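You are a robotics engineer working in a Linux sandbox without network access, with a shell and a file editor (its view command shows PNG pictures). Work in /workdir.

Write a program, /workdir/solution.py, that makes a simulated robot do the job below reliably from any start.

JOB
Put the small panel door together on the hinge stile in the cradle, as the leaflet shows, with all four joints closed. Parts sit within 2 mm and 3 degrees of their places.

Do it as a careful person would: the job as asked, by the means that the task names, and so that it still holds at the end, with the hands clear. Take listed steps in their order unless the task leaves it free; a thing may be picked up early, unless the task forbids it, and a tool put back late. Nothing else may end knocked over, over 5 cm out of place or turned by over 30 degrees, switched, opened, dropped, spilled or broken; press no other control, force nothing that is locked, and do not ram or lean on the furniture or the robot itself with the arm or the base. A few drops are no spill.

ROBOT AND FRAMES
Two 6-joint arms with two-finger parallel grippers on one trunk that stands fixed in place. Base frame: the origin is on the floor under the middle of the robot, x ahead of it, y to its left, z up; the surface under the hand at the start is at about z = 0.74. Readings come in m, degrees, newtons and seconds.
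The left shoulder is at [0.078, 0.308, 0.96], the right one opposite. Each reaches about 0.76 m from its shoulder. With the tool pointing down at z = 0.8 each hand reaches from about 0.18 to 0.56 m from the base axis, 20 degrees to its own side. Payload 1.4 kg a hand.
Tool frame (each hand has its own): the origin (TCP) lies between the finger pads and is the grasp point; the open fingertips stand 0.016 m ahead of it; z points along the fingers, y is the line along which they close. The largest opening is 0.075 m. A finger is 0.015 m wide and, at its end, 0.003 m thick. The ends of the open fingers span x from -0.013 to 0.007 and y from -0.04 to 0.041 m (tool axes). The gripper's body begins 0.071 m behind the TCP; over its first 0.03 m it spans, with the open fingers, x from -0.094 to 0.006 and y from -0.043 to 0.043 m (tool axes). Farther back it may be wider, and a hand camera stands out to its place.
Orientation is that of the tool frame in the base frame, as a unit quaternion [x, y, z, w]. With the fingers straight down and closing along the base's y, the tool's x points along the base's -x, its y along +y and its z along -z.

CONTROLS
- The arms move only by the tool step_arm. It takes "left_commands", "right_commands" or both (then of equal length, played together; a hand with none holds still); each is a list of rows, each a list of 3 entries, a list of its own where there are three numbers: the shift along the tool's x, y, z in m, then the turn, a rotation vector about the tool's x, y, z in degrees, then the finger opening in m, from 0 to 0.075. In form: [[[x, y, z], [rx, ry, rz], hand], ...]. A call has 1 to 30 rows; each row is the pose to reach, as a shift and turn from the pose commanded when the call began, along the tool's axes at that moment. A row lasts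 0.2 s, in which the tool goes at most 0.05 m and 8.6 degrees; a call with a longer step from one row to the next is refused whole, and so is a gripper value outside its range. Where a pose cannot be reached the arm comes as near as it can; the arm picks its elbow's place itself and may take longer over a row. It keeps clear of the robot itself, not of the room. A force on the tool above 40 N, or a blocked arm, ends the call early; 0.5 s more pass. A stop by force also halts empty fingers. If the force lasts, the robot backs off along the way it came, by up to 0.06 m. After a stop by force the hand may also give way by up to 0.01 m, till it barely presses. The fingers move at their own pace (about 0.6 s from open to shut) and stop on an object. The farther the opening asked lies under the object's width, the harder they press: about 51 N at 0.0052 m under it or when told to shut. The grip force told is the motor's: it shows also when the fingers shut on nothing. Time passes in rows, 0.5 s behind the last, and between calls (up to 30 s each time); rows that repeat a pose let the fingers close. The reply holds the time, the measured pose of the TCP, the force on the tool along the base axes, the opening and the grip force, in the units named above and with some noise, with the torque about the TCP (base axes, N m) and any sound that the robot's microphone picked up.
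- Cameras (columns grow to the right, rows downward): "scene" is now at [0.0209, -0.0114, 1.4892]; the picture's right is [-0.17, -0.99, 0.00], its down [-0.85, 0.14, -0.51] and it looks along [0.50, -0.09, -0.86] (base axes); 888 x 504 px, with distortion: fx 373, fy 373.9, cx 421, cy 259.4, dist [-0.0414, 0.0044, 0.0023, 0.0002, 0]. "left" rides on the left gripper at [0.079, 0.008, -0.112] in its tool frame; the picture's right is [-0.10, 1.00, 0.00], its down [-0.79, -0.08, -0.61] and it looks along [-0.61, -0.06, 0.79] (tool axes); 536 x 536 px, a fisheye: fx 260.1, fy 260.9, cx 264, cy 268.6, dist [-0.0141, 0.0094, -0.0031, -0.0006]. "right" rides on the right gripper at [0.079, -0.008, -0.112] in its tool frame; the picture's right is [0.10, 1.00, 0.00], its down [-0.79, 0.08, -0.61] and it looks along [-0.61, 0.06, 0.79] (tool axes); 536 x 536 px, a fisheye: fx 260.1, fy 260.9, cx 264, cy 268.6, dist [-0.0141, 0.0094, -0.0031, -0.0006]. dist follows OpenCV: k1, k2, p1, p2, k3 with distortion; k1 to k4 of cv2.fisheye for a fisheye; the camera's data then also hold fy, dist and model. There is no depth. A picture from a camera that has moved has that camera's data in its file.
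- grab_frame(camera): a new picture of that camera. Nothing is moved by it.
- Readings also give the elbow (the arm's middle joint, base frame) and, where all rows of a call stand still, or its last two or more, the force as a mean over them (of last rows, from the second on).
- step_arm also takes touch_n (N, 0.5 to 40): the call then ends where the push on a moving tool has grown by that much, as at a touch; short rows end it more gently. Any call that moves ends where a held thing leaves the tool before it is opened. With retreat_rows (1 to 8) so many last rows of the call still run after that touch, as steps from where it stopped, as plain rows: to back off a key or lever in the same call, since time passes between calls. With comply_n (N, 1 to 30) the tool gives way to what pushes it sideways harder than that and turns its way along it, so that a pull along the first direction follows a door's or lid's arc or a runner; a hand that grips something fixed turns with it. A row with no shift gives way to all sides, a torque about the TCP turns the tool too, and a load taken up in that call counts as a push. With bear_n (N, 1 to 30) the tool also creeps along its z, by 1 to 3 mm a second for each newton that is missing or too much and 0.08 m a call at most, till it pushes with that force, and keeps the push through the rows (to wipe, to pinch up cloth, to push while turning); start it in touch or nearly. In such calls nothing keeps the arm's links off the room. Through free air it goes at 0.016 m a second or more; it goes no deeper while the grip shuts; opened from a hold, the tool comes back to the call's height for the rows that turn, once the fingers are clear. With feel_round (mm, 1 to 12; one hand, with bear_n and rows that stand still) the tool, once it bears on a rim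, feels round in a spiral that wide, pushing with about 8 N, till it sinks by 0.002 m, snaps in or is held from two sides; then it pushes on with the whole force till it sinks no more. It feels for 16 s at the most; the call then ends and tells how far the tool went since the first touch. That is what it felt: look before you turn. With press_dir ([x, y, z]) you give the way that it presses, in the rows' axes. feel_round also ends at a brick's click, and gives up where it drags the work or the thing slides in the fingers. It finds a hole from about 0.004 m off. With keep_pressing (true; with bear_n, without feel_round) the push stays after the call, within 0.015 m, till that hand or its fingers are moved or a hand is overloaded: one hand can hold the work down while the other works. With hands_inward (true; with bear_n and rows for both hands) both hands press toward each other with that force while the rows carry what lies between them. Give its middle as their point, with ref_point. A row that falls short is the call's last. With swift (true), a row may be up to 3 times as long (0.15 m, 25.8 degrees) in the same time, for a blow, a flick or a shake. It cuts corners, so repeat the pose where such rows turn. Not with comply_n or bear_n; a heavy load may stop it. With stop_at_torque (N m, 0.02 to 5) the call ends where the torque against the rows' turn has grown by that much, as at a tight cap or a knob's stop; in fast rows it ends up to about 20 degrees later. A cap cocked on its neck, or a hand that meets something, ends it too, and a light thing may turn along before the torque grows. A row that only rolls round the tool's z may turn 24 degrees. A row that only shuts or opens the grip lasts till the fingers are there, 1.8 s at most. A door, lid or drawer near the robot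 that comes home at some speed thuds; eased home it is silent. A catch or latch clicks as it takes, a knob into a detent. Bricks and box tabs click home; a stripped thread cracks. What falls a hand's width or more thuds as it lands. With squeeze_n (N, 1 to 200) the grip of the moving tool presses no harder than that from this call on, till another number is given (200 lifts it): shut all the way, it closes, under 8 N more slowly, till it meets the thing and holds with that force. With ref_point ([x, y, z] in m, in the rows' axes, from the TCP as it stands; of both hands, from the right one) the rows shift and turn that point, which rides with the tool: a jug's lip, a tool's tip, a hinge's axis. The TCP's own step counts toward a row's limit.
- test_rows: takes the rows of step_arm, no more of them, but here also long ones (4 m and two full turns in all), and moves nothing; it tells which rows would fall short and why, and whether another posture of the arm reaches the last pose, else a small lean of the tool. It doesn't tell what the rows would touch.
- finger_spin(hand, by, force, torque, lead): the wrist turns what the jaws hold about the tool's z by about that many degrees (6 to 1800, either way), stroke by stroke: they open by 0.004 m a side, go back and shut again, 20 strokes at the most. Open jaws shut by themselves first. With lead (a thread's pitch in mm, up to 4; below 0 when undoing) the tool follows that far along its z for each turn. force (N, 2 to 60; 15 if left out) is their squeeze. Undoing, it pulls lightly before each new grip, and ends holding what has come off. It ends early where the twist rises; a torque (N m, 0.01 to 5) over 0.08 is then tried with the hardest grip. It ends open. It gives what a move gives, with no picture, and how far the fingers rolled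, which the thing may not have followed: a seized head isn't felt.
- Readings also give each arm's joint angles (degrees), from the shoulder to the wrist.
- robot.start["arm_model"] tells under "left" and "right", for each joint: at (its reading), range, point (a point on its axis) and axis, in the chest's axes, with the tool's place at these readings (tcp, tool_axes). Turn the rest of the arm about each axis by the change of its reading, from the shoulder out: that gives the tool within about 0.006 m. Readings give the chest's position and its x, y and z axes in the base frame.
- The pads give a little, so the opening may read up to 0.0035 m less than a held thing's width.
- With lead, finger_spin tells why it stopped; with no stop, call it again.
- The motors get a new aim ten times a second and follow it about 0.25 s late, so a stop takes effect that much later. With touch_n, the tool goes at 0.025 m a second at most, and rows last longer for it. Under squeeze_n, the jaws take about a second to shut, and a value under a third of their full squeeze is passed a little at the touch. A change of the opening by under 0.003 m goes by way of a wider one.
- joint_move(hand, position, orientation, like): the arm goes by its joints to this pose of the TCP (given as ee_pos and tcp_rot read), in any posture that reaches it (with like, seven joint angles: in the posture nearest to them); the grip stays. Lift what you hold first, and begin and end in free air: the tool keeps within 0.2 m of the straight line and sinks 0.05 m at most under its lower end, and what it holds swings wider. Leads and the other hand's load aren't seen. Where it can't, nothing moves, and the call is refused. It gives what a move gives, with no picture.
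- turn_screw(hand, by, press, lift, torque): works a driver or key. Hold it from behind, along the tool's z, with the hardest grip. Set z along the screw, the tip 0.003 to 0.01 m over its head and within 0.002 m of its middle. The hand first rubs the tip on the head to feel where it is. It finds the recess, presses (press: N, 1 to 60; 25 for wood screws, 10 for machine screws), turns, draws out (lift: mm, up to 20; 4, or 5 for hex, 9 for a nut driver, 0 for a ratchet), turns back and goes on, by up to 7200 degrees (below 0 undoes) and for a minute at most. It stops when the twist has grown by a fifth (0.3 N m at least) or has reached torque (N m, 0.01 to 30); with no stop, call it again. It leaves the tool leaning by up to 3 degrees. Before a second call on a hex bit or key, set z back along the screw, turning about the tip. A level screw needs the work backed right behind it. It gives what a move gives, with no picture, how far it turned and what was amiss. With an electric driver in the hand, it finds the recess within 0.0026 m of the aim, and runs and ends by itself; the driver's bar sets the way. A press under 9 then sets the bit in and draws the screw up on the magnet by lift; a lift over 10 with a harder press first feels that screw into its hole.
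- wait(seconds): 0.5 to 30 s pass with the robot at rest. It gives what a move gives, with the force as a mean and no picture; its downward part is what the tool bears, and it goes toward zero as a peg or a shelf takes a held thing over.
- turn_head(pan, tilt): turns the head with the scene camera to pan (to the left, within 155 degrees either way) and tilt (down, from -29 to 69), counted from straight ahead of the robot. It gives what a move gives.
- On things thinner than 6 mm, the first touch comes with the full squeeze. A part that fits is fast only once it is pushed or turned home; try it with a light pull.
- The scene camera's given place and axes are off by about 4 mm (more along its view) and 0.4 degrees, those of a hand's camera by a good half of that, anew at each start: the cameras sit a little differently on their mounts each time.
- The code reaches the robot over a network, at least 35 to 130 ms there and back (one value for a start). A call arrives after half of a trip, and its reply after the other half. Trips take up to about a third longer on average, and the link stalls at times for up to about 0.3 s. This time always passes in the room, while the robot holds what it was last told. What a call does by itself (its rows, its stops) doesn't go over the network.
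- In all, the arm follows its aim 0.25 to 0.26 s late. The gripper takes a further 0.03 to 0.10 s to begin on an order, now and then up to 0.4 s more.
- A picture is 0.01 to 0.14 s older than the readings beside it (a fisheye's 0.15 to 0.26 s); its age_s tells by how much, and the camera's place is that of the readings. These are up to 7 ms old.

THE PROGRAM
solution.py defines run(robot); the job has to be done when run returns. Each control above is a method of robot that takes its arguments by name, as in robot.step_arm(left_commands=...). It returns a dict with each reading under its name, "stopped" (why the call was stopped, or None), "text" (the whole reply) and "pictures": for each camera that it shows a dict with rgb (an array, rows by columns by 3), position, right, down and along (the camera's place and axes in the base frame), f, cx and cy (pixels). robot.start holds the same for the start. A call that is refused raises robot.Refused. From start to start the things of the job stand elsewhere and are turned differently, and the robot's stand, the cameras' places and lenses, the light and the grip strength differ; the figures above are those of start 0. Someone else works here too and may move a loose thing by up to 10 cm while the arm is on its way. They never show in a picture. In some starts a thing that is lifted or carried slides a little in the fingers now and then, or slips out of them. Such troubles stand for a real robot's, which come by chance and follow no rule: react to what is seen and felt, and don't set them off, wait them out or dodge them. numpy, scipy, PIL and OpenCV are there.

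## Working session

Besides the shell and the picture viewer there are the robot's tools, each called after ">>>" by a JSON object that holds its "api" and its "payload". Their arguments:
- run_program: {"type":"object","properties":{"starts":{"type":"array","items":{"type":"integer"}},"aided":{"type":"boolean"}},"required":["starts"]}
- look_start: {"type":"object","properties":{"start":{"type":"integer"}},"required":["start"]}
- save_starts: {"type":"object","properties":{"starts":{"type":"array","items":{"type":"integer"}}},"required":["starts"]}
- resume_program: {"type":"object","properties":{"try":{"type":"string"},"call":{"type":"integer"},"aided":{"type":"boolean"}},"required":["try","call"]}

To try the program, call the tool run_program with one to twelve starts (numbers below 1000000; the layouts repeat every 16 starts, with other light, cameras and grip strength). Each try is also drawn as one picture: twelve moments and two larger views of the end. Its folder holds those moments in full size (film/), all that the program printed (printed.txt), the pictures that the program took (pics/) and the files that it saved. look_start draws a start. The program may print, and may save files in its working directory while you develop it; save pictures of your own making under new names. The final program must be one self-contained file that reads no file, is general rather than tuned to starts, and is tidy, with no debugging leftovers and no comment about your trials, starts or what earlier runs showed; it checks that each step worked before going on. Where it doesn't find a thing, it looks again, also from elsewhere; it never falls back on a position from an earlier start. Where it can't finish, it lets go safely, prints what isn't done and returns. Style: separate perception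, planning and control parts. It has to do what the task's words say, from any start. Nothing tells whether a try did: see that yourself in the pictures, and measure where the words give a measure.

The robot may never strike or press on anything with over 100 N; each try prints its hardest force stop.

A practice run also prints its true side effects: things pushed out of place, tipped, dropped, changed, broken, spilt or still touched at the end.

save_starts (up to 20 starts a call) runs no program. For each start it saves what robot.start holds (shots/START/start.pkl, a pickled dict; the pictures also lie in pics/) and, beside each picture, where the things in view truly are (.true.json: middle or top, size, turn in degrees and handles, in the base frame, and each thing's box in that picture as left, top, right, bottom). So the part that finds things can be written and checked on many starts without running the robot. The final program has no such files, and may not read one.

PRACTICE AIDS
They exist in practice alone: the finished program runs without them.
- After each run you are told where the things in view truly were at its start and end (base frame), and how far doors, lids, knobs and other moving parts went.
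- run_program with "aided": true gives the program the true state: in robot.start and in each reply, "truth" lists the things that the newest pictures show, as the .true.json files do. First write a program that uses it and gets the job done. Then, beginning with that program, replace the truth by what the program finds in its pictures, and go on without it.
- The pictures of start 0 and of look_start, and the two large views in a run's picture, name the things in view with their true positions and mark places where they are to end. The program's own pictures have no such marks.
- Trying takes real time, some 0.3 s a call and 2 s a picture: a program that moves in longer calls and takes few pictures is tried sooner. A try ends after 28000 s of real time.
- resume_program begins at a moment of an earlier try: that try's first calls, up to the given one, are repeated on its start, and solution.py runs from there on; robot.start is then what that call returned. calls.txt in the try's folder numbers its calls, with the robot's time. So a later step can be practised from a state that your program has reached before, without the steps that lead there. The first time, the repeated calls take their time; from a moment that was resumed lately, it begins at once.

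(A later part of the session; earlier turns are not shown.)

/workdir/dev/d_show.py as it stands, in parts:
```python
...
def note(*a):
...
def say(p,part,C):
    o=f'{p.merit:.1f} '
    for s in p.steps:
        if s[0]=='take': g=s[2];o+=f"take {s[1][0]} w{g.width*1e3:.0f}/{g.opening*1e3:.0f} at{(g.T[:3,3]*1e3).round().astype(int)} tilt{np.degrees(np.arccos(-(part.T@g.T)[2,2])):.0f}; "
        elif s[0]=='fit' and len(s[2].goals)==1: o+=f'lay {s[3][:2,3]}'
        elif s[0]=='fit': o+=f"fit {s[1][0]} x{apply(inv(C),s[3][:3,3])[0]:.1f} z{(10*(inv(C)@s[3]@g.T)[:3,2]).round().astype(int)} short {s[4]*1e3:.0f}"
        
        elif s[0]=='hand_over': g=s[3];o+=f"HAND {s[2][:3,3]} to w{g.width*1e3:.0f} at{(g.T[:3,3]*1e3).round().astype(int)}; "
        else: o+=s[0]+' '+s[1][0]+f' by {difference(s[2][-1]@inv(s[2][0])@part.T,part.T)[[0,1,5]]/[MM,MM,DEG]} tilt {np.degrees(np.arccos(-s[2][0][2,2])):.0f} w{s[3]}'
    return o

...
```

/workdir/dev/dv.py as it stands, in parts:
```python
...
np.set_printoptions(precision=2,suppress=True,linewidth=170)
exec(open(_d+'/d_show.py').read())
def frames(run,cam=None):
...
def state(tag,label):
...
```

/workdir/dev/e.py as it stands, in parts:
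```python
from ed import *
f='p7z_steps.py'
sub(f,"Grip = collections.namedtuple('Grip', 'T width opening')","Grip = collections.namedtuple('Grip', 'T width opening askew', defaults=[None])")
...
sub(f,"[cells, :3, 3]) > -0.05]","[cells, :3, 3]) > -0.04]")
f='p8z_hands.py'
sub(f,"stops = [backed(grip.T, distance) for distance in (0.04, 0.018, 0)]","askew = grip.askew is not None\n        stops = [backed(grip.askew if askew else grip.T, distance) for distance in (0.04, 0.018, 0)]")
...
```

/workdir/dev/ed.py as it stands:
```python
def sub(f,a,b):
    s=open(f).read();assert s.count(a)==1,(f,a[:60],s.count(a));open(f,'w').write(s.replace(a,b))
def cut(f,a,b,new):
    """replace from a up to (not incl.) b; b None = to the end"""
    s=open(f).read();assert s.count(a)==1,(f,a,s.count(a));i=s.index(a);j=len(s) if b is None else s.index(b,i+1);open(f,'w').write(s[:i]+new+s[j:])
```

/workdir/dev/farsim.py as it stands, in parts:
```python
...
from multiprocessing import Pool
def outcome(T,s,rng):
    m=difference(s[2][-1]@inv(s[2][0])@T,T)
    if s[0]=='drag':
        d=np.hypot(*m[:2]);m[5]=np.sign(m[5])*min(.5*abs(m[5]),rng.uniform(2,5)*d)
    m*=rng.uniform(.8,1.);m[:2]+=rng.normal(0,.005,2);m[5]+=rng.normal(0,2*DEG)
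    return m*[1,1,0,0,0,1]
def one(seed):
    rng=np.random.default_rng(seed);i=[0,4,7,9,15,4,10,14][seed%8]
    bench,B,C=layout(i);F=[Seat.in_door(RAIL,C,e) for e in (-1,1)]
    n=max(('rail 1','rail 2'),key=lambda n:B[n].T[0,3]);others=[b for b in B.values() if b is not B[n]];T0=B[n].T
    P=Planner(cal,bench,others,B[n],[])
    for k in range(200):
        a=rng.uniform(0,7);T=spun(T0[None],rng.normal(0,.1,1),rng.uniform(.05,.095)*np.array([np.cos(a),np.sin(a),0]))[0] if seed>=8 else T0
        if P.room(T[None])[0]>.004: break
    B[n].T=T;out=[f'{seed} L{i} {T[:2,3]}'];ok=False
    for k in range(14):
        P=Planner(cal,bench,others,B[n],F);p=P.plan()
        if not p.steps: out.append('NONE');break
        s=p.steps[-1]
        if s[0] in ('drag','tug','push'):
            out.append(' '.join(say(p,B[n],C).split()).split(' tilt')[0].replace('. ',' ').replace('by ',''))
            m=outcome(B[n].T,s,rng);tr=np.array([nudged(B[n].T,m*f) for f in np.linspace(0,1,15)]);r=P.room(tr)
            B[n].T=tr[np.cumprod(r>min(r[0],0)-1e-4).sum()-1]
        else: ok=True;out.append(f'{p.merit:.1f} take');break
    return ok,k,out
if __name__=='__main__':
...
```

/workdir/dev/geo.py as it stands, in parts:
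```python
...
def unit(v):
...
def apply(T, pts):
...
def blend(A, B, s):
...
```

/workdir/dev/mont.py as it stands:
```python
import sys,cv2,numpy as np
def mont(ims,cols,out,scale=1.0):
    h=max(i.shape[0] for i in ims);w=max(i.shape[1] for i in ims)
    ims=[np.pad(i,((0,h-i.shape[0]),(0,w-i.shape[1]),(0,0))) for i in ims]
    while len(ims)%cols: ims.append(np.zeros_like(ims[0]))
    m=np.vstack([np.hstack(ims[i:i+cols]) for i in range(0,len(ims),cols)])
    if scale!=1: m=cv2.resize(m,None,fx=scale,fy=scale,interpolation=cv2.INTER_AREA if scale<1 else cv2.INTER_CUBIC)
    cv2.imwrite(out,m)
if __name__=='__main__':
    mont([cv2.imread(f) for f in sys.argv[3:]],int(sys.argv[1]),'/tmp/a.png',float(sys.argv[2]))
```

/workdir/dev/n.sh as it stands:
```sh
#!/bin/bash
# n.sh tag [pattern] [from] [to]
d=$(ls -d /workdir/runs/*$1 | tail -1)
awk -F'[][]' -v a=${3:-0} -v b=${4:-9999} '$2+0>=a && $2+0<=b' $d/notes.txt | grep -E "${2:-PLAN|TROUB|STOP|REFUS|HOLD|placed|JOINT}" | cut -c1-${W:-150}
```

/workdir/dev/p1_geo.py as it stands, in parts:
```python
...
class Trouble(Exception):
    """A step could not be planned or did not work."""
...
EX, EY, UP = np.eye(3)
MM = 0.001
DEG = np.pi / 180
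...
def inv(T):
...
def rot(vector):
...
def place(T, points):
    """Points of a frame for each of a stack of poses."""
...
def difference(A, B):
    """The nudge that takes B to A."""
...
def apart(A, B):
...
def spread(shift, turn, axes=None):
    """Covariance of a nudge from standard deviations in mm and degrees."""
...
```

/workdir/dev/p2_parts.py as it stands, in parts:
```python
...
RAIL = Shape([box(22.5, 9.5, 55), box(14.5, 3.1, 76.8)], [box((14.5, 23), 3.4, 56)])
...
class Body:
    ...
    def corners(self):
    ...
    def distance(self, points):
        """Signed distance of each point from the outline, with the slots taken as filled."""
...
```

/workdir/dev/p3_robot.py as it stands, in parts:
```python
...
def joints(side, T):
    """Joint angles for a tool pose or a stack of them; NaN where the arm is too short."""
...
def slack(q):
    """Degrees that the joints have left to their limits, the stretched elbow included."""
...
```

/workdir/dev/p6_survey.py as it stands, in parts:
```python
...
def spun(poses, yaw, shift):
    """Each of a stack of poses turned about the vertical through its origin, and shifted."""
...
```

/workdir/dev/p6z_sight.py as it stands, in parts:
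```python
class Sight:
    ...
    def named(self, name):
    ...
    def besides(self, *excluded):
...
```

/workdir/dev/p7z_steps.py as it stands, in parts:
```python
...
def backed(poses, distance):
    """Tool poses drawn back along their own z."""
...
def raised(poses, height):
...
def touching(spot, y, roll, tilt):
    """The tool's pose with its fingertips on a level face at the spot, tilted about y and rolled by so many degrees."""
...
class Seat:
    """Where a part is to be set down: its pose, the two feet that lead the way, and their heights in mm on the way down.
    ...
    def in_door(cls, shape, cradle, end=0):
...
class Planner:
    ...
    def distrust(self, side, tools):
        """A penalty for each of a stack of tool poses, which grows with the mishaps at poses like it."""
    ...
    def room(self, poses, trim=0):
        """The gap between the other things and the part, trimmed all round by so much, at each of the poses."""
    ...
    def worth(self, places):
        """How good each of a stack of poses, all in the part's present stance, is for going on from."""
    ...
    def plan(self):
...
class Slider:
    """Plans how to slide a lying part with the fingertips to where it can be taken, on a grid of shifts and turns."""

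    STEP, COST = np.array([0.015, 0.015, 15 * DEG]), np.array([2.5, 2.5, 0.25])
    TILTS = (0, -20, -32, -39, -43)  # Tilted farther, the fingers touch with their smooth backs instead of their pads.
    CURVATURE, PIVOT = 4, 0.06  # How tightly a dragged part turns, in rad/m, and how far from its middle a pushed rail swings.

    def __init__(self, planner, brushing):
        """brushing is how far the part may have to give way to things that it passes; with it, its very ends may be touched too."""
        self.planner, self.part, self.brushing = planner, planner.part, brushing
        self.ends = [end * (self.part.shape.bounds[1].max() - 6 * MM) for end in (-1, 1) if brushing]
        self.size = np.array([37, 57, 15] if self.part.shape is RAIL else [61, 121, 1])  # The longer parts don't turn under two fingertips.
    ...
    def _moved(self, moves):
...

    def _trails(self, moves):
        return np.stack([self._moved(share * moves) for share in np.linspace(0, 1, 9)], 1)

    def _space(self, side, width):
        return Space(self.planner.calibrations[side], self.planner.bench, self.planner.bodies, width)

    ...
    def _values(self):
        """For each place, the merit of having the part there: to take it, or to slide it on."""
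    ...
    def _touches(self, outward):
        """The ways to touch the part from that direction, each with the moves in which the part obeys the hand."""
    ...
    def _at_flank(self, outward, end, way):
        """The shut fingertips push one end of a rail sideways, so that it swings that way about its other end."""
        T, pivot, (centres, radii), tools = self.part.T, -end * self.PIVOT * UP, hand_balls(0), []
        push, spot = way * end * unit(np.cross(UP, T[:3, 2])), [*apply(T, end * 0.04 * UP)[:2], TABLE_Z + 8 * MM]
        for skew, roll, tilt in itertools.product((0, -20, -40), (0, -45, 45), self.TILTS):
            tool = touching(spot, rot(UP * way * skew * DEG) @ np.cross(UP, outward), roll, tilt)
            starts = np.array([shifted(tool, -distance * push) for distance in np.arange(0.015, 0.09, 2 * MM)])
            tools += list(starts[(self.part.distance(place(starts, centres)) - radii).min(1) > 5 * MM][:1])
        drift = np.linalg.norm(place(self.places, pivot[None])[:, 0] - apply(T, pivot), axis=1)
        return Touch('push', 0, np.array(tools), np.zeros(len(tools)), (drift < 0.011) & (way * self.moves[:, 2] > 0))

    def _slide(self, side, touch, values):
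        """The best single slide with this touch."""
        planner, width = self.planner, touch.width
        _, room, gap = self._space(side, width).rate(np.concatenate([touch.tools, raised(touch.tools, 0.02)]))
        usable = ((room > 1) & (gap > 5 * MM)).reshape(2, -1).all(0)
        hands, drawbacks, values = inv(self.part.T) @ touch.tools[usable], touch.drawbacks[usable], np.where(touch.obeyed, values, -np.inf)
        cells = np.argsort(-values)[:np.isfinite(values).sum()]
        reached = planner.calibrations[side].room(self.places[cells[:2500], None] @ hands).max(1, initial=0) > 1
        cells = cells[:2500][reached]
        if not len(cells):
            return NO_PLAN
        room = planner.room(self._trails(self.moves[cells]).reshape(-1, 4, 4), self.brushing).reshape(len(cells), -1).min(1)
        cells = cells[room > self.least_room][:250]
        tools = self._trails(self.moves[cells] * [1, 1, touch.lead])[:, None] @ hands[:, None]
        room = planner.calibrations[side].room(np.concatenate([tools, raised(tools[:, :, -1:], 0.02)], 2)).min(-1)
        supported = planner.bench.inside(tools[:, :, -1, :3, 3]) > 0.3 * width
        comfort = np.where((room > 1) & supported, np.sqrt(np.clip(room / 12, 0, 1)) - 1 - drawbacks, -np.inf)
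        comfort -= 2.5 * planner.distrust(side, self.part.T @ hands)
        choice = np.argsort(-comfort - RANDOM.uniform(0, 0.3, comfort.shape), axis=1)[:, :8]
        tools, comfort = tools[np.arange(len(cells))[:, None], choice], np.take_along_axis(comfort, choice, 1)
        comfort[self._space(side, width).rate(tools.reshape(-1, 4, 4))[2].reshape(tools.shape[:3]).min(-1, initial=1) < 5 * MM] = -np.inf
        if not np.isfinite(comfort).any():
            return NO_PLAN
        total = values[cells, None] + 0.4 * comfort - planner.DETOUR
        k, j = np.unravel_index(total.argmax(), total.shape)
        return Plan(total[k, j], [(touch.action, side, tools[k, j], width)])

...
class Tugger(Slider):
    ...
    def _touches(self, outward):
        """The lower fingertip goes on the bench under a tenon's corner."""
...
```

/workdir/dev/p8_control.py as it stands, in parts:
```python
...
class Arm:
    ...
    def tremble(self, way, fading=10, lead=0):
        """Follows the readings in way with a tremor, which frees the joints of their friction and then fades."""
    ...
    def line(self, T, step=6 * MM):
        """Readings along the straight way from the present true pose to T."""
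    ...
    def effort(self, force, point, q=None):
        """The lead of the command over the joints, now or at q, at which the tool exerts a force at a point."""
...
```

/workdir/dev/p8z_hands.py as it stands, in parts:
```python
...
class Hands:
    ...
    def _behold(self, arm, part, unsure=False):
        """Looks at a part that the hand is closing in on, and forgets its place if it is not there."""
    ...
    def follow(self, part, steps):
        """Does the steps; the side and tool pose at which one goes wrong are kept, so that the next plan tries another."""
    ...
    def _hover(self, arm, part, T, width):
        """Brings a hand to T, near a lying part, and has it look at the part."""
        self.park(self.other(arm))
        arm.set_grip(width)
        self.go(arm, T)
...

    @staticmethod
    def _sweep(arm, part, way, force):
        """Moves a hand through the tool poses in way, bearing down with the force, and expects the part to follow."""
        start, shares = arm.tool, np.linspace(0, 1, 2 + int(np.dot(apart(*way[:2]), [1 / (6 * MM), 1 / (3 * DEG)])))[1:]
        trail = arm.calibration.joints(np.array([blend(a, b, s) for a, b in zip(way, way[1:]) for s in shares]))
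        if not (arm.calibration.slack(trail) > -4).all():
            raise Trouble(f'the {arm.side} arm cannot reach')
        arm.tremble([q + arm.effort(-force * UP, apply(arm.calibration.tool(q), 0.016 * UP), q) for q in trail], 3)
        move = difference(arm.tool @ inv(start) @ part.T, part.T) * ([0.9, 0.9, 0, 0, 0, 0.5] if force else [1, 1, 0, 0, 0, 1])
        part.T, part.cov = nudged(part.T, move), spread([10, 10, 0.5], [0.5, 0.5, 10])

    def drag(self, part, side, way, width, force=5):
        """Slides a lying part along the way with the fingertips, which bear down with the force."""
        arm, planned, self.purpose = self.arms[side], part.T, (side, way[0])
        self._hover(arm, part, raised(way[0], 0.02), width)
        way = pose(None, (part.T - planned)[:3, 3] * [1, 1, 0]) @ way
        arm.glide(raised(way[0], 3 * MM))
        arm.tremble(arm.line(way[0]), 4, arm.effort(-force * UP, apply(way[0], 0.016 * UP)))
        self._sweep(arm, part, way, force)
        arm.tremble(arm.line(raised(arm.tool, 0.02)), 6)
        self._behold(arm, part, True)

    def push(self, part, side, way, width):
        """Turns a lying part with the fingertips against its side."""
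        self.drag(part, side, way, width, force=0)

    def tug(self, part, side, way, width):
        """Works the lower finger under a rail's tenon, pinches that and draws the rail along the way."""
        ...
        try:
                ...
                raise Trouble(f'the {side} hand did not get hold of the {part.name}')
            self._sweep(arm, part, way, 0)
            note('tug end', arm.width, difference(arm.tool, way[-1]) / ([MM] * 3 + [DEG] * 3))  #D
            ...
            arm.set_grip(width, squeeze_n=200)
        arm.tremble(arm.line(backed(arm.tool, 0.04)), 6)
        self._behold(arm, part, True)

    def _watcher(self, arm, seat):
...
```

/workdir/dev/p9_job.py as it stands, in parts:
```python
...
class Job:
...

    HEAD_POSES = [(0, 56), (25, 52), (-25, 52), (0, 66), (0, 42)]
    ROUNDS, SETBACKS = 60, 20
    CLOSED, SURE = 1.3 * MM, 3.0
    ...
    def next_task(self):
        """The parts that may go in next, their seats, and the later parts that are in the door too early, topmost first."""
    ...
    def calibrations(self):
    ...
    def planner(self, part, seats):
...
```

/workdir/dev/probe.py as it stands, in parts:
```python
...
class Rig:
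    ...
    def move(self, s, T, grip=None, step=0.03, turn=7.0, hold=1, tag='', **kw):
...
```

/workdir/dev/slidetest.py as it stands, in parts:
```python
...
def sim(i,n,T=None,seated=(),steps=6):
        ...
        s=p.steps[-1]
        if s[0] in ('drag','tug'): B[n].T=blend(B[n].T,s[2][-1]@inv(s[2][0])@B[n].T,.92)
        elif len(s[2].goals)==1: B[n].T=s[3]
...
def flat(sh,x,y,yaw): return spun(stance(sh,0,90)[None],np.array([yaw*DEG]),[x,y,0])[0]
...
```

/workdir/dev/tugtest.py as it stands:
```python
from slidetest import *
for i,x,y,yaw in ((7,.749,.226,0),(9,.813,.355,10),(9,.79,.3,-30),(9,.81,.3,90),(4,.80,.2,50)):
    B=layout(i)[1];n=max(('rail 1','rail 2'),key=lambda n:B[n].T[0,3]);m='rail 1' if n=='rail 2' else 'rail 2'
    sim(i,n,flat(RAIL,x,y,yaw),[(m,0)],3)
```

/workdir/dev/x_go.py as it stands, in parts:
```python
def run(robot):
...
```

```bash
cd /workdir/dev; W=170 ./n.sh 047_start292 'PLAN|TROUBLE'; python trk.py 047_start292 'door rail' | head -22
```

```text
[2] PLAN rail 1 -4.4 push r by [-15.   0.  15.] tilt 43 w0
[15] PLAN rail 1 -3.0 push r by [-15.   0.  15.] tilt 43 w0
[28] PLAN rail 2 -2.7 take l w45/56 at[ 0 10  4] tilt30; lay [0.4 0. ]
[56] PLAN rail 1 -2.7 push r by [-15. -15.  15.] tilt 32 w0
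[70] PLAN rail 1 -3.3 drag r by [30.  0.  0.] tilt 39 w0.055
[83] PLAN rail 1 -3.9 drag r by [  0. 195.  30.] tilt 39 w0.055
[98] PLAN rail 1 -3.7 drag r by [-15.  90.  -0.] tilt 43 w0.055
[112] PLAN rail 1 -3.3 drag l by [  0. 150. -60.] tilt 43 w0.055
[126] PLAN rail 1 -2.7 drag l by [  0. 195.  60.] tilt 43 w0.055
[140] PLAN rail 1 -2.4 drag l by [-30. 150.  60.] tilt 39 w0.055
[154] PLAN rail 1 -1.5 drag l by [-60. -30.   0.] tilt 39 w0.055
[167] PLAN rail 2 -0.5 take r w45/73 at[  0  11 -16] tilt0; fit r x-0.1 z[ 0 10  0] short 0
[213] PLAN rail 1 -0.5 take l w45/73 at[  0 -11 -16] tilt1; fit l x0.1 z[ 0 10  0] short 0
0 start [0.652, -0.269, 0.749] 179.0 90
0 start [0.556, 0.144, 0.749] -101.0 90
11 step_arm [0.642, -0.27, 0.749] -173.0 90
24 step_arm [0.629, -0.271, 0.749] -161.0 90
43 step_arm [0.554, 0.144, 0.779] -101.0 89
45 step_arm [0.44, 0.011, 0.796] -158.0 89
46 step_arm [0.437, 0.008, 0.802] -158.0 89
49 step_arm [0.442, 0.003, 0.75] -158.0 91
65 step_arm [0.617, -0.277, 0.749] -170.0 90
79 step_arm [0.646, -0.277, 0.749] -172.0 90
93 step_arm [0.648, -0.169, 0.749] -166.0 90
94 step_arm [0.647, -0.098, 0.749] -162.0 90
107 step_arm [0.639, -0.018, 0.749] -163.0 90
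121 step_arm [0.649, 0.047, 0.749] -177.0 90
122 step_arm [0.655, 0.113, 0.749] 169.0 90
135 step_arm [0.645, 0.201, 0.749] 178.0 90
136 step_arm [0.641, 0.283, 0.749] -173.0 90
149 step_arm [0.62, 0.349, 0.749] -166.0 90
150 step_arm [0.602, 0.399, 0.749] -162.0 90
163 step_arm [0.547, 0.378, 0.749] -164.0 90
180 step_arm [0.439, 0.001, 0.776] -158.0 91
182 step_arm [0.553, 0.056, 0.916] -90.0 179
```

```bash
cd /workdir/dev; python - <<'E'
from ed import *
f='p7z_steps.py'
sub(f,"""        tools = self._trails(self.moves[cells] * [1, 1, touch.lead])[:, None] @ hands[:, None]
""","""        tools = self._trails(self.moves[cells])[:, None] @ hands[:, None]
        tools[..., :3, :3] = (self._trails(touch.lead * self.moves[cells])[:, None] @ hands[:, None])[..., :3, :3]
""")
sub(f,"""        for skew, roll, tilt in itertools.product((0, -20, -40), (0, -45, 45), self.TILTS):
            tool = touching(spot, rot(UP * way * skew * DEG)""","""        for skew, roll, tilt in itertools.product((0, -20, 20, -40, 40), (0, -45, 45, -90, 90), (*self.TILTS, -52)):
            tool = touching(spot, rot(UP * skew * DEG)""")
sub(f,"(way * self.moves[:, 2] > 0))","(way * self.moves[:, 2] > 0), lead=0)")
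sub(f,"[(touch.action, side, tools[k, j], width)]","[(touch.action, side, tools[k, j], width, self.moves[cells[k]])]")
f='p8z_hands.py'
sub(f,'''    def _sweep(arm, part, way, force):
        """Moves a hand through the tool poses in way, bearing down with the force, and expects the part to follow."""
        start, shares = arm.tool, np''','''    def _sweep(arm, part, way, force, move):
        """Takes a hand through the tool poses in way, bearing down with the force, and expects the part to make the move."""
        shares = np''')
cut(f,"        move = difference(arm.tool @ inv(start)","    def drag(","""        part.T, part.cov = spun(part.T[None], 0.9 * move[2:], move * [0.9, 0.9, 0])[0], spread([10, 10, 0.5], [0.5, 0.5, 10])

""")
sub(f,"def drag(self, part, side, way, width, force=5)","def drag(self, part, side, way, width, move, force=5)")
sub(f,"self._sweep(arm, part, way, force)\n","self._sweep(arm, part, way, force, move)\n")
sub(f,"def push(self, part, side, way, width):","def push(self, part, side, way, width, move):")
sub(f,"self.drag(part, side, way, width, force=0)","self.drag(part, side, way, width, move, force=0)")
sub(f,"def tug(self, part, side, way, width):","def tug(self, part, side, way, width, move):")
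sub(f,"self._sweep(arm, part, way, 0)","self._sweep(arm, part, way, 0, move)")
sub('d_show.py',"{difference(s[2][-1]@inv(s[2][0])@part.T,part.T)[[0,1,5]]/[MM,MM,DEG]}","{s[4]/[MM,MM,DEG]}")
cut('farsim.py',"    m=difference","    m*=rng","""    m=np.zeros(6);m[[0,1,5]]=s[4]
    if s[0]=='drag':
        d=np.hypot(*m[:2]);m[5]=np.sign(m[5])*min(abs(m[5])*rng.uniform(.5,1.1),rng.uniform(2,5)*d)
    if s[0]=='push': m*=1-4*DEG/abs(m[5])
""")
E
cat > s292.py <<'E'
from dv import *
for lab in sys.argv[2:]:
    J=state(sys.argv[1],lab)
    part=J.sight.named('rail 1');parts,seats,_=J.next_task()
    P=J.planner(part,seats);t=time.time()
    print(lab,part.T[:2,3],np.arctan2(part.T[1,0],part.T[0,0])/DEG,say(P.plan(),part,J.sight.named('cradle').T),round(time.time()-t))
E
python s292.py 044_start292 done276 done89 done131 done215 done597 done790 done963;  python s292.py 047_start292 done13 done26
```

```text
done276 [ 0.66 -0.27] 178.47041165281553 -4.2 push r by [-15.   0.  15.] tilt 32 w0 2
done89 [ 0.63 -0.22] 169.68172012205434 -3.9 drag r by [ 30. -60.  15.] tilt 39 w0.055 2
done131 [ 0.67 -0.26] -172.82165089352358 -3.9 push r by [-15.   0.  15.] tilt 39 w0 2
done215 [ 0.66 -0.16] 150.27225447008422 -3.2 push r by [ 15.   0. -15.] tilt 43 w0 3
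done597 [ 0.64 -0.24] 149.62091476840388 -4.0 push r by [ 30. -15.  30.] tilt 39 w0 2
done790 [ 0.62 -0.24] 136.42586304455807 -3.0 push r by [  0. -15. -15.] tilt 20 w0 7
done963 [ 0.62 -0.25] 117.39014552460063 -3.8 push r by [  0. -30. -30.] tilt 32 w0 2
done13 [ 0.65 -0.27] -172.74450562417053 -3.0 push r by [-15.   0.  15.] tilt 39 w0 10
done26 [ 0.63 -0.27] -161.258368049411 -2.7 push r by [-15. -15.  15.] tilt 39 w0 28
```

```bash
cd /workdir/dev; cat > s292b.py <<'E'
from dv import *
J=state(sys.argv[1],sys.argv[2])
part=J.sight.named('rail 1');parts,seats,_=J.next_task()
P=J.planner(part,seats);S=Slider(P,0);t=time.time();w,pr=S._values();print(time.time()-t,pr[S.here])
out=unit((part.T[:3,3]-[.06,-.3,0])*[1,1,0])
for T in S._touches(out)[2:]:
    c=np.flatnonzero(T.obeyed);c=c[np.argsort(np.abs(S.moves[c,2]))]
    print(len(T.tools),' | '.join(f'{(S.moves[k]/[MM,MM,DEG]).round().astype(int)} r{P.room(S.places[[k]])[0]/MM:.0f} w{w[k]:.1f}/{P.worth(S.places[[k]])[0]:.1f} p{pr[k]:.1f}' for k in c[:9]))
o=np.argsort(-w)[:6]
print([(S.places[k,:2,3],round(S.moves[k,2]/DEG),round(w[k],1),round(pr[k],1)) for k in o])
import cProfile,pstats
cProfile.run('P.plan()','/tmp/prof');pstats.Stats('/tmp/prof').sort_stats('cumtime').print_stats(9)
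E
python s292b.py 044_start292 done276 | head -8; python s292b.py 047_start292 done26 | cut -c1-420
```

```text
1.1311955451965332 -2.595039491119817
150 [ 15   0 -15] r20 w-inf/-inf p-2.7 | [ 30 -15 -30] r17 w-inf/-inf p-2.7 | [ 30   0 -30] r23 w-inf/-inf p-2.7 | [ 45 -15 -45] r-5 w-inf/-inf p-99.0 | [ 45 -30 -60] r-4 w-inf/-inf p-99.0 | [ 60 -30 -60] r-15 w-inf/-inf p-99.0 | [ 60 -45 -75] r16 w-inf/-inf p-99.0 | [ 60 -60 -90] r22 w-inf/-inf p-99.0 | [  60  -75 -105] r24 w-inf/-inf p-99.0
150 [-15   0  15] r16 w-inf/-inf p-2.5 | [-30 -15  30] r-5 w-inf/-3.4 p-99.0 | [-30   0  30] r-13 w-inf/-3.6 p-99.0 | [-45 -15  45] r-4 w-inf/-3.1 p-99.0 | [-45 -30  60] r-3 w-inf/-inf p-99.0 | [-60 -30  60] r-8 w-inf/-inf p-99.0 | [-60 -45  75] r-19 w-inf/-inf p-99.0 | [-60 -60  90] r-19 w-inf/-inf p-99.0 | [-60 -75 105] r-19 w-inf/-inf p-99.0
150 [-15   0 -15] r6 w-inf/-inf p-99.0 | [-30   0 -30] r-6 w-inf/-inf p-99.0 | [-30  15 -30] r-10 w-inf/-inf p-99.0 | [-45  15 -45] r-13 w-inf/-inf p-99.0 | [-45  30 -60] r2 w-inf/-inf p-99.0 | [-60  30 -60] r-6 w-inf/-inf p-99.0 | [-60  45 -75] r-18 w-inf/-inf p-99.0 | [-60  60 -90] r-19 w-inf/-inf p-99.0 | [ -60   75 -105] r-20 w-inf/-inf p-99.0
150 [15  0 15] r45 w-inf/-inf p-2.5 | [30  0 30] r40 w-inf/-inf p-2.5 | [30 15 30] r33 w-inf/-inf p-2.5 | [45 15 45] r11 w-inf/-inf p-2.4 | [45 30 60] r-1 w-inf/-inf p-99.0 | [60 30 60] r-11 w-inf/-inf p-99.0 | [60 45 75] r-27 w-inf/-inf p-99.0 | [60 60 90] r-26 w-inf/-inf p-99.0 | [ 60  75 105] r-24 w-inf/-2.6 p-99.0
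[(array([ 0.66, -0.27]), 75, np.float64(-2.2), np.float64(-2.2)), (array([0.72, 0.15]), 75, np.float64(-2.3), np.float64(-2.3)), (array([ 0.69, -0.14]), 90, np.float64(-2.3), np.float64(-2.3)), (array([ 0.69, -0.11]), 90, np.float64(-2.3), np.float64(-2.3)), (array([ 0.69, -0.12]), 90, np.float64(-2.3), np.float64(-2.3)), (array([ 0.66, -0.29]), 60, np.float64(-2.3), np.float64(-2.3))]
Tue Dec 22 14:30:33 2026    /tmp/prof

7.4800190925598145 -1.7066738744602394
150 [ 15   0 -15] r19 w-inf/-inf p-1.8 | [ 30   0 -30] r17 w-inf/-inf p-1.8 | [ 45   0 -45] r20 w-inf/-inf p-1.9 | [ 60 -15 -60] r5 w-inf/-inf p-2.0 | [ 75 -15 -75] r-15 w-inf/-inf p-99.0 | [ 75 -30 -75] r-9 w-inf/-inf p-99.0 | [ 75 -30 -90] r-3 w-inf/-inf p-99.0 | [ 75 -45 -90] r12 w-inf/-inf p-99.0 | [  75  -60 -105] r13 w-inf/-inf p-99.0
150 [-15 -15  15] r-9 w-inf/-1.1 p-99.0 | [-15   0  15] r-12 w-inf/-1.0 p-99.0 | [-30 -15  30] r1 w-inf/-inf p-99.0 | [-45 -30  45] r-13 w-inf/-inf p-99.0 | [-30 -30  45] r-9 w-inf/-inf p-99.0 | [-45 -45  60] r-19 w-inf/-inf p-99.0 | [-30 -45  60] r-19 w-inf/-inf p-99.0 | [-45 -60  75] r-19 w-inf/-inf p-99.0 | [-30 -60  75] r-19 w-inf/-inf p-99.0
150 [-15   0 -15] r-1 w-inf/-inf p-99.0 | [-30   0 -30] r-12 w-inf/-inf p-99.0 | [-45   0 -45] r-19 w-inf/-inf p-99.0 | [-60  15 -60] r-13 w-inf/-inf p-99.0 | [-75  15 -75] r-14 w-inf/-inf p-99.0 | [-75  30 -75] r-18 w-inf/-inf p-99.0 | [-75  45 -90] r-19 w-inf/-inf p-99.0 | [-75  30 -90] r-15 w-inf/-inf p-99.0 | [ -75   60 -105] r-19 w-inf/-inf p-99.0
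150 [15  0 15] r2 w-inf/-inf p-1.6 | [15 15 15] r2 w-inf/-inf p-1.6 | [30 15 30] r4 w-3.2/-2.9 p-1.6 | [30 30 45] r-4 w-inf/-2.5 p-99.0 | [45 30 45] r5 w-2.8/-2.5 p-1.5 | [30 45 60] r-5 w-inf/-2.2 p-99.0 | [45 45 60] r5 w-3.5/-3.5 p-1.5 | [30 60 75] r-7 w-inf/-2.7 p-99.0 | [45 60 75] r6 w-2.4/-2.4 p-1.5
[(array([ 0.39, -0.18]), 30, np.float64(-0.6), np.float64(-0.6)), (array([ 0.39, -0.15]), 30, np.float64(-0.6), np.float64(-0.6)), (array([ 0.39, -0.17]), 30, np.float64(-0.6), np.float64(-0.6)), (array([ 0.39, -0.05]), 45, np.float64(-0.6), np.float64(-0.6)), (array([ 0.39, -0.14]), 30, np.float64(-0.6), np.float64(-0.6)), (array([0.39, 0.04]), 45, np.float64(-0.6), np.float64(-0.6))]
Tue Dec 22 14:31:01 2026    /tmp/prof

         4463812 function calls (4463704 primitive calls) in 19.265 seconds

   Ordered by: cumulative time
   List reduced from 252 to 9 due to restriction <9>

   ncalls  tottime  percall  cumtime  percall filename:lineno(function)
        1    0.000    0.000   19.265   19.265 {built-in method builtins.exec}
        1    0.000    0.000   19.265   19.265 <string>:1(<module>)
        1    0.002    0.002   19.265   19.265 /workdir/dev/p7z_steps.py:357(plan)
        3    0.001    0.000   19.057    6.352 /workdir/dev/p7z_steps.py:512(improve)
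        3    0.003    0.001   16.297    5.432 /workdir/dev/p7z_steps.py:431(_values)
       40    0.071    0.002   14.105    0.353 /workdir/dev/p7z_steps.py:206(_ease)
        9    0.002    0.000   13.967    1.552 /workdir/dev/p7z_steps.py:282(worth)
       40    0.075    0.002   13.601    0.340 /workdir/dev/p7z_steps.py:90(ease)
      369    0.015    0.000   12.197    0.033 /workdir/dev/p7_plan.py:45(clearance)
```

```bash
cd /workdir/dev; python - <<'E'
from ed import *
sub('farsim.py',"i=[0,4,7,9,15,4,10,14][seed%8]","i=[0,4,7,9,15,4,10,14][seed%8] if seed<100 else 4;globals()['RANDOM'].bit_generator.state=np.random.default_rng(seed).bit_generator.state")
sub('farsim.py',"        if P.room(T[None])[0]>.004: break","        if seed>=200: T=flat(RAIL,rng.uniform(.62,.74),rng.uniform(-.28,.1),rng.uniform(0,360))\n        if P.room(T[None])[0]>.004: break")
sub('farsim.py',"def outcome","if os.environ.get('TC'): Slider.COST=np.array([2.5,2.5,float(os.environ['TC'])])\ndef outcome")
E
export OMP_NUM_THREADS=1 OPENBLAS_NUM_THREADS=1 J=2 K=7; for tc in 0.25 0.7; do TC=$tc timeout 280 python farsim.py 200 224; done
```

```text
BAD 200 L4 [ 0.64 -0.06] | -3.5 drag r [-15 75 0.] | -3.3 drag l [ 45 60 -15.] | -2.9 drag l [ 60 180 0.] | -2.9 drag l [ 60 180 0.] | -2.9 drag l [ 60 180 0.] | -2.9 drag l [ 60 180 0.] | -2.9 drag l [ 60 180 0.] | -2.9 drag l [ 60 180 0.] | -2.9 drag l [ 60 180 0.] | -3.0 drag l [ 45 180 -15.] | -2.9 drag l [ 60 180 0.] | -3.0 drag l [ 60 180 0.] | -3.0 drag l [ 60 180 0.] | -3.0 drag l [ 45 180 -15.]
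BAD 201 L4 [ 0.69 -0.02] | -3.6 push l [-15 0 15.] | -3.8 drag l [-30 135 0.] | -2.7 drag l [-15 195 0.] | -2.7 drag l [-15 195 0.] | -2.7 drag l [-15 195 0.] | -2.7 drag l [-15 195 0.] | -2.7 drag l [-15 195 0.] | -2.7 drag l [-15 195 0.] | -2.7 drag l [-15 195 0.] | -2.7 drag l [-15 195 0.] | -2.7 drag l [-15 195 0.] | -2.7 drag l [-15 195 0.] | -2.7 drag l [-15 195 0.] | -2.7 drag l [-15 195 0.]
ok 22 of 24 steps [13, 13, 1, 3, 0, 0, 3, 2, 1, 3, 1, 5, 3, 0, 0, 1, 3, 1, 2, 3, 4, 2, 3, 6] pushes 12 160 s
BAD 200 L4 [ 0.64 -0.06] | -3.5 drag r [-15 75 0.] | -3.3 drag l [ 45 60 -15.] | -2.9 drag l [ 60 180 0.] | -2.9 drag l [ 60 180 0.] | -2.9 drag l [ 60 180 0.] | -2.9 drag l [ 60 180 0.] | -2.9 drag l [ 60 180 0.] | -2.9 drag l [ 60 180 0.] | -2.9 drag l [ 60 180 0.] | -2.9 drag l [ 60 180 0.] | -2.9 drag l [ 60 180 0.] | -2.9 drag l [ 60 180 0.] | -2.9 drag l [ 60 180 0.] | -2.9 drag l [ 60 180 0.]
BAD 201 L4 [ 0.69 -0.02] | -3.6 push l [-15 0 15.] | -3.8 drag l [-30 135 0.] | -2.7 drag l [-15 195 0.] | -2.7 drag l [-15 195 0.] | -2.6 drag l [-15 195 0.] | -2.7 drag l [-15 195 0.] | -2.8 drag l [-15 195 0.] | -2.7 drag l [-15 195 0.] | -2.6 drag l [-15 195 0.] | -2.7 drag l [-15 195 0.] | -2.6 drag l [-15 195 0.] | -2.6 drag l [-15 195 0.] | -2.6 drag l [-15 195 0.] | -2.6 drag l [-15 195 0.]
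ok 22 of 24 steps [13, 13, 1, 1, 0, 0, 3, 2, 1, 3, 1, 3, 3, 0, 0, 1, 3, 1, 2, 3, 4, 2, 4, 6] pushes 9 172 s
```

```bash
cd /workdir/dev; python - <<'E'
from ed import *
sub('farsim.py',"r>min(r[0],0)-1e-4).sum()-1]","r>min(r[0],0)-1e-4).sum()-1]\n            if os.environ.get('V'): print(B[n].T[:2,3],B[n].T[:2,2],(r/MM).round(),[b.name for b in others if b.distance(place(tr,RAIL.corners.reshape(-1,3))).min()<.004])\n            if os.environ.get('V') and k>3: break")
E
export OMP_NUM_THREADS=1 OPENBLAS_NUM_THREADS=1 J=2 K=7; V=1 TC=0.7 timeout 280 python farsim.py 200 202
```

```text
[ 0.68 -0.02] [-0.31  0.95] [40. 40. 40. 40. 40. 40. 39. 39. 39. 38. 38. 38. 38. 37. 37.] []
[0.66 0.08] [-0.31  0.95] [37. 40. 42. 42. 34. 27. 20. 15. 11.  8.  5.  2.  1.  1. -2.] ['rail 2']
[0.66 0.08] [-0.31  0.95] [ 1. -2.  1.  2.  4.  7. 10.  9.  8.  6.  6.  5.  4.  8. 10.] ['rail rest']
[0.66 0.08] [-0.31  0.95] [ 1. -3. -0.  0.  3.  6.  8.  7.  6.  4.  3.  3.  1.  2.  4.] ['rail rest']
[0.66 0.08] [-0.31  0.95] [ 1. -2.  1.  4.  6.  9. 11. 10.  9.  9.  8.  7. 10. 13. 15.] []
BAD 200 L4 [ 0.64 -0.06] | -3.5 drag r [-15 75 0.] | -3.3 drag l [ 45 60 -15.] | -2.9 drag l [ 60 180 0.] | -2.9 drag l [ 60 180 0.] | -2.9 drag l [ 60 180 0.]
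BAD 201 L4 [ 0.69 -0.02] | -3.6 push l [-15 0 15.] | -3.8 drag l [-30 135 0.] | -2.7 drag l [-15 195 0.] | -2.7 drag l [-15 195 0.] | -2.6 drag l [-15 195 0.]
ok 0 of 2 steps [4, 4] pushes 1 24 s
```

```bash
cd /workdir/dev; python - <<'E'
from ed import *
sub('farsim.py',"r>min(r[0],0)-1e-4).sum()-1]","r>min(r[0]-1e-4,-.004)).sum()-1]")
sub('farsim.py',"    B[n].T=T;out=","""    cal=globals()['cal']
    if seed>=1000:
        J=state('044_start292',['done276','done89','done131','done215','done597','done790','done963','done237'][seed%8]);cal=J.calibrations();bench=J.sight.bench;B={b.name:b for b in J.sight.bodies};n='rail 1';T=B[n].T;C=B['cradle'].T;others=J.sight.besides(B[n]);F=[Seat.in_door(RAIL,C,e) for e in (-1,1)]
    B[n].T=T;out=""")
E
export OMP_NUM_THREADS=1 OPENBLAS_NUM_THREADS=1 J=2 K=5; for tc in 0.25 0.7; do TC=$tc timeout 280 python farsim.py 1000 1008; done
```

```text
multiprocessing.pool.RemoteTraceback: 
"""
Traceback (most recent call last):
  File "/workdir/dev/farsim.py", line 16, in one
    P=Planner(cal,bench,others,B[n],[])
              ^^^
UnboundLocalError: cannot access local variable 'cal' where it is not associated with a value
"""

The above exception was the direct cause of the following exception:

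Traceback (most recent call last):
  File "/workdir/dev/farsim.py", line 38, in <module>
    t=time.time();R=Pool(int(os.environ.get('J',4))).map(one,range(*map(int,sys.argv[1:3])),1)
                    ~~~~~~~~~~~~~~~~~~~~~~~~~~~~~~~~~~~~^^^^^^^^^^^^^^^^^^^^^^^^^^^^^^^^^^^^^^
UnboundLocalError: cannot access local variable 'cal' where it is not associated with a value
multiprocessing.pool.RemoteTraceback: 
"""
Traceback (most recent call last):
  File "/workdir/dev/farsim.py", line 16, in one
    P=Planner(cal,bench,others,B[n],[])
              ^^^
UnboundLocalError: cannot access local variable 'cal' where it is not associated with a value
"""

The above exception was the direct cause of the following exception:

Traceback (most recent call last):
  File "/workdir/dev/farsim.py", line 38, in <module>
    t=time.time();R=Pool(int(os.environ.get('J',4))).map(one,range(*map(int,sys.argv[1:3])),1)
                    ~~~~~~~~~~~~~~~~~~~~~~~~~~~~~~~~~~~~^^^^^^^^^^^^^^^^^^^^^^^^^^^^^^^^^^^^^^
UnboundLocalError: cannot access local variable 'cal' where it is not associated with a value
```

```bash
cd /workdir/dev; sed -i "s/    P=Planner(cal,bench,others,B\[n\],\[\])/    P=Planner(globals()['cal'],bench,others,B[n],[])/" farsim.py
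export OMP_NUM_THREADS=1 OPENBLAS_NUM_THREADS=1 J=2 K=5; for tc in 0.25 0.7; do TC=$tc timeout 280 python farsim.py 1000 1008 2>&1 | tail -8; done
```

```text
OK  1000 L4 [ 0.66 -0.27] | -3.9 push r [-15 0 15.] | -4.0 drag r [30 60 15.] | -4.0 push r [-15 -15 15.] | -3.8 drag r [ 0 -30 0.] | -3.8 push r [15 0 15.] | -3.2 push r [-15 -30 30.] | -2.1 take
OK  1001 L4 [ 0.63 -0.22] | -3.9 drag r [ 30 -60 15.] | -4.0 push r [-15 0 15.] | -4.0 drag r [30 60 15.] | -4.2 push r [-15 -15 15.] | -3.9 push r [15 0 15.] | -3.9 push r [15 0 15.] | -3.8 push r [ 0 -15 15.] | -4.0 drag r [-15 -30 0.] | -2.9 push r [ 0 -15 15.] | -2.3 take
BAD 1005 L4 [ 0.62 -0.24] | -3.0 drag r [-15 0 0.] | -3.0 drag r [-15 -15 0.] | -3.0 drag r [-15 -15 0.] | -3.0 drag r [-15 -15 0.] | -3.0 drag r [-15 -15 0.] | -3.0 drag r [-15 -15 0.] | -3.0 drag r [-15 -15 0.] | -3.0 drag r [-15 -15 0.] | -3.0 drag r [-15 -15 0.] | -3.0 drag r [-15 -15 0.] | -3.0 drag r [-15 -15 0.] | -3.0 drag r [-15 -15 0.] | -3.0 drag r [-15 -15 0.] | -3.0 drag r [-15 -15 0.]
OK  1007 L4 [ 0.69 -0.17] | -4.2 push r [-30 0 -30.] | -4.3 drag r [-15 -60 0.] | -4.2 push r [30 0 30.] | -4.0 push r [-15 -15 15.] | -3.3 drag r [-15 -15 0.] | -3.8 push r [15 0 15.] | -3.0 push r [-15 -15 15.] | -2.8 take
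ok 7 of 8 steps [6, 9, 4, 1, 3, 13, 1, 7] pushes 24 255 s
ok 8 of 8 steps [4, 4, 4, 1, 4, 1, 1, 3] pushes 17 43 s
```

```bash
cd /workdir/dev; python - <<'E'
from ed import *
f='p7z_steps.py'
sub(f,"np.array([2.5, 2.5, 0.25])","np.array([2.5, 2.5, 0.7])")
sub(f,"""        usable = ((room > 1) & (gap > 5 * MM)).reshape(2, -1).all(0)
        hands, drawbacks, values = inv(self.part.T) @ touch.tools[usable], touch.drawbacks[usable], np.where(touch.obeyed, values, -np.inf)
        cells = np.argsort(-values)[:np.isfinite(values).sum()]
        reached = planner.calibrations[side].room(self.places[cells[:2500], None] @ hands).max(1, initial=0) > 1
        cells = cells[:2500][reached]
""","""        distrust = planner.distrust(side, touch.tools)
        usable = ((room > 1) & (gap > 5 * MM)).reshape(2, -1).all(0) & (distrust < 5)
        hands, drawbacks = inv(self.part.T) @ touch.tools[usable], (touch.drawbacks + 2.5 * distrust)[usable]
        cells = np.flatnonzero(touch.obeyed & np.isfinite(values))
        cells = cells[np.argsort(-values[cells])[:2500]]
        cells = cells[planner.calibrations[side].room(self._ways(hands, self.moves[cells], touch.lead, [1])).max((1, 2), initial=0) > 1]
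""")
cut(f,"        room = planner.room(self._trails(","        room = planner.calibrations[side].room(np.conc","""        shares = np.linspace(0, 1, 9)
        room = np.min([planner.room(self._moved(share * self.moves[cells]), self.brushing) for share in shares], 0)
        cells = cells[room > self.least_room][:250]
        tools = self._ways(hands, self.moves[cells], touch.lead, shares)
""")
sub(f,"""        comfort -= 2.5 * planner.distrust(side, self.part.T @ hands)
""","")
cut(f,"    def _trails(","    def _space(",'''    def _ways(self, hands, moves, lead, shares):
        """Tool poses for each move, each of the hands on the part and each share of the move; a hand turns lead times as far as the part."""
        tools, turns = (np.stack([self._moved(times * share * moves) for share in shares], 1)[:, None] @ hands[:, None] for times in (1, lead))
        tools[..., :3, :3] = turns[..., :3, :3]
        return tools

''')
f='p8z_hands.py'
cut(f,"    @staticmethod\n    def _sweep","    def drag(",'''    @staticmethod
    def _sweep(arm, way, force):
        """Takes a hand through the tool poses in way, bearing down with the force."""
        shares = np.linspace(0, 1, 2 + int(np.dot(apart(*way[:2]), [1 / (6 * MM), 1 / (3 * DEG)])))[1:]
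        trail = arm.calibration.joints(np.array([blend(a, b, s) for a, b in zip(way, way[1:]) for s in shares]))
        if not (arm.calibration.slack(trail) > -4).all():
            raise Trouble(f'the {arm.side} arm cannot reach')
        arm.tremble([q + arm.effort(-force * UP, apply(arm.calibration.tool(q), 0.016 * UP), q) for q in trail], 3)

    def _check_slide(self, arm, part, move):
        """Looks whether the part has made a fair share of the move: a shift along x and y, and a turn."""
        before, scale = part.T, np.array([1, 1, 0.1])
        part.T, part.cov = spun(before[None], 0.85 * move[2:], move * [0.9, 0.9, 0])[0], spread([10, 10, 0.5], [0.5, 0.5, 10])
        self._behold(arm, part, True)
        note('slid', difference(part.T, before)[[0, 1, 5]] / [MM, MM, DEG])  #D
        if (scale * difference(part.T, before)[[0, 1, 5]]) @ unit(scale * move) < 0.2 * np.linalg.norm(scale * move):
            raise Trouble(f'the {part.name} does not slide')

''')
sub(f,"""        self._sweep(arm, part, way, force, move)
        arm.tremble(arm.line(raised(arm.tool, 0.02)), 6)
        self._behold(arm, part, True)
""","""        self._sweep(arm, way, force)
        arm.tremble(arm.line(raised(arm.tool, 0.02)), 6)
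        self._check_slide(arm, part, move)
""")
sub(f,"self._sweep(arm, part, way, 0, move)","self._sweep(arm, way, 0)")
sub(f,"""        arm.tremble(arm.line(backed(arm.tool, 0.04)), 6)
        self._behold(arm, part, True)
""","""        arm.tremble(arm.line(backed(arm.tool, 0.04)), 6)
        self._check_slide(arm, part, move)
""")
sub('p9_job.py',"ROUNDS, SETBACKS = 60, 20","ROUNDS, SETBACKS = 80, 25")
sub('slidetest.py',"if s[0] in ('drag','tug'): B[n].T=blend(B[n].T,s[2][-1]@inv(s[2][0])@B[n].T,.92)","if s[0] in ('drag','tug','push'): B[n].T=spun(B[n].T[None],.85*s[4][2:],s[4]*[.92,.92,0])[0]")
E
export OMP_NUM_THREADS=1 OPENBLAS_NUM_THREADS=1; (timeout 500 python slidetest.py > /tmp/s1.txt 2>&1 &  timeout 500 python tugtest.py > /tmp/s2.txt 2>&1; wait); cat /tmp/s1.txt /tmp/s2.txt
```

```text
== 0 rail 2 [0.66 0.08]
    -2.1 drag l by [-60.  60. -15.] tilt 43 w0.055 4 s
    -1.6 take l w45/73 at[  0 -13 -27] tilt30; fit l x-0.1 z[ 0  9 -5] short 0 4 s
== 4 rail 1 [ 0.67 -0.06]
    -3.7 drag r by [-45.  60.   0.] tilt 43 w0.055 3 s
    -3.3 drag l by [ 45.  75. -15.] tilt 43 w0.055 4 s
    -2.8 drag l by [-15. 195.  30.] tilt 43 w0.055 4 s
    -2.6 take l w45/63 at[  0   9 -10] tilt45; lay [0.42 0.38] 0 s
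    -0.5 take l w45/73 at[ 0 11 16] tilt0; fit l x0.1 z[ 0 10  0] short 0 0 s
== 7 rail 2 [0.67 0.23]
    -2.0 drag l by [-75. 150.   0.] tilt 39 w0.055 5 s
    -0.6 take l w45/73 at[  0 -13   3] tilt22; fit l x-0.1 z[ 0  9 -4] short 0 0 s
== 1 rail 2 [0.63 0.03]
    -5.8 drag l by [  0. 150.  15.] tilt 39 w0.055 2 s
    -4.2 drag l by [ 0. 15.  0.] tilt 39 w0.055 2 s
    -2.8 drag l by [ 30. 195.  15.] tilt 32 w0.055 6 s
    -1.9 drag l by [-105.  165.   30.] tilt 32 w0.055 9 s
    -0.5 take l w45/73 at[ 0 13 -3] tilt22; fit l x-0.1 z[ 0  9 -4] short 0 0 s
== 13 panel [ 0.39 -0.05]
    -inf  4 s
== 3 panel [ 0.42 -0.1 ]
    -4.7 drag l by [-45. 180.   0.] tilt 20 w0.055 6 s
    -4.2 take r w6/58 at[-86   0 -36] tilt90; HAND [0.43 0.1  0.9 ] to w6 at[ 55   0 -38]; fit l x-0.0 z[10  0 -3] short 40 5 s
== 7 rail 2 [0.75 0.23]
    -3.5 drag l by [-105.   90.    0.] tilt 43 w0 3 s
    -1.7 drag l by [-120.   90.    0.] tilt 39 w0.055 5 s
    -0.5 take l w45/73 at[ 0 11 16] tilt0; fit l x0.1 z[ 0 10  0] short 0 0 s
== 9 rail 2 [0.81 0.35]
    -3.2 tug l by [-180.   30.  -30.] tilt 63 w0.017 5 s
    -1.7 drag l by [-105.  105.   15.] tilt 32 w0.055 5 s
    -0.5 take l w45/73 at[ 0 11 16] tilt0; fit l x0.1 z[ 0 10  0] short 0 0 s
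== 9 rail 2 [0.79 0.3 ]
    -3.0 tug l by [-105.  165.   30.] tilt 63 w0.017 9 s
    -1.7 drag l by [-180.   15.    0.] tilt 43 w0.055 5 s
    -0.5 take l w45/73 at[ 0 13  3] tilt22; fit l x0.1 z[ 0  9 -4] short 0 0 s
== 9 rail 2 [0.81 0.3 ]
    -4.4 drag l by [-135.    0.    0.] tilt 43 w0 6 s
    -1.8 take l w45/73 at[ 0 12 -5] tilt38; lay [0.44 0.46] 0 s
    -0.5 take l w45/73 at[ 0 11 16] tilt0; fit l x0.1 z[ 0 10  0] short 0 0 s
== 4 rail 1 [0.8 0.2]
    -3.0 tug l by [-165.  105.  -15.] tilt 63 w0.017 12 s
    -1.8 take l w45/73 at[  0  11 -21] tilt45; lay [0.44 0.34] 0 s
    -0.5 take l w45/73 at[ 0 11 16] tilt0; fit l x0.1 z[ 0 10  0] short 0 0 s
```

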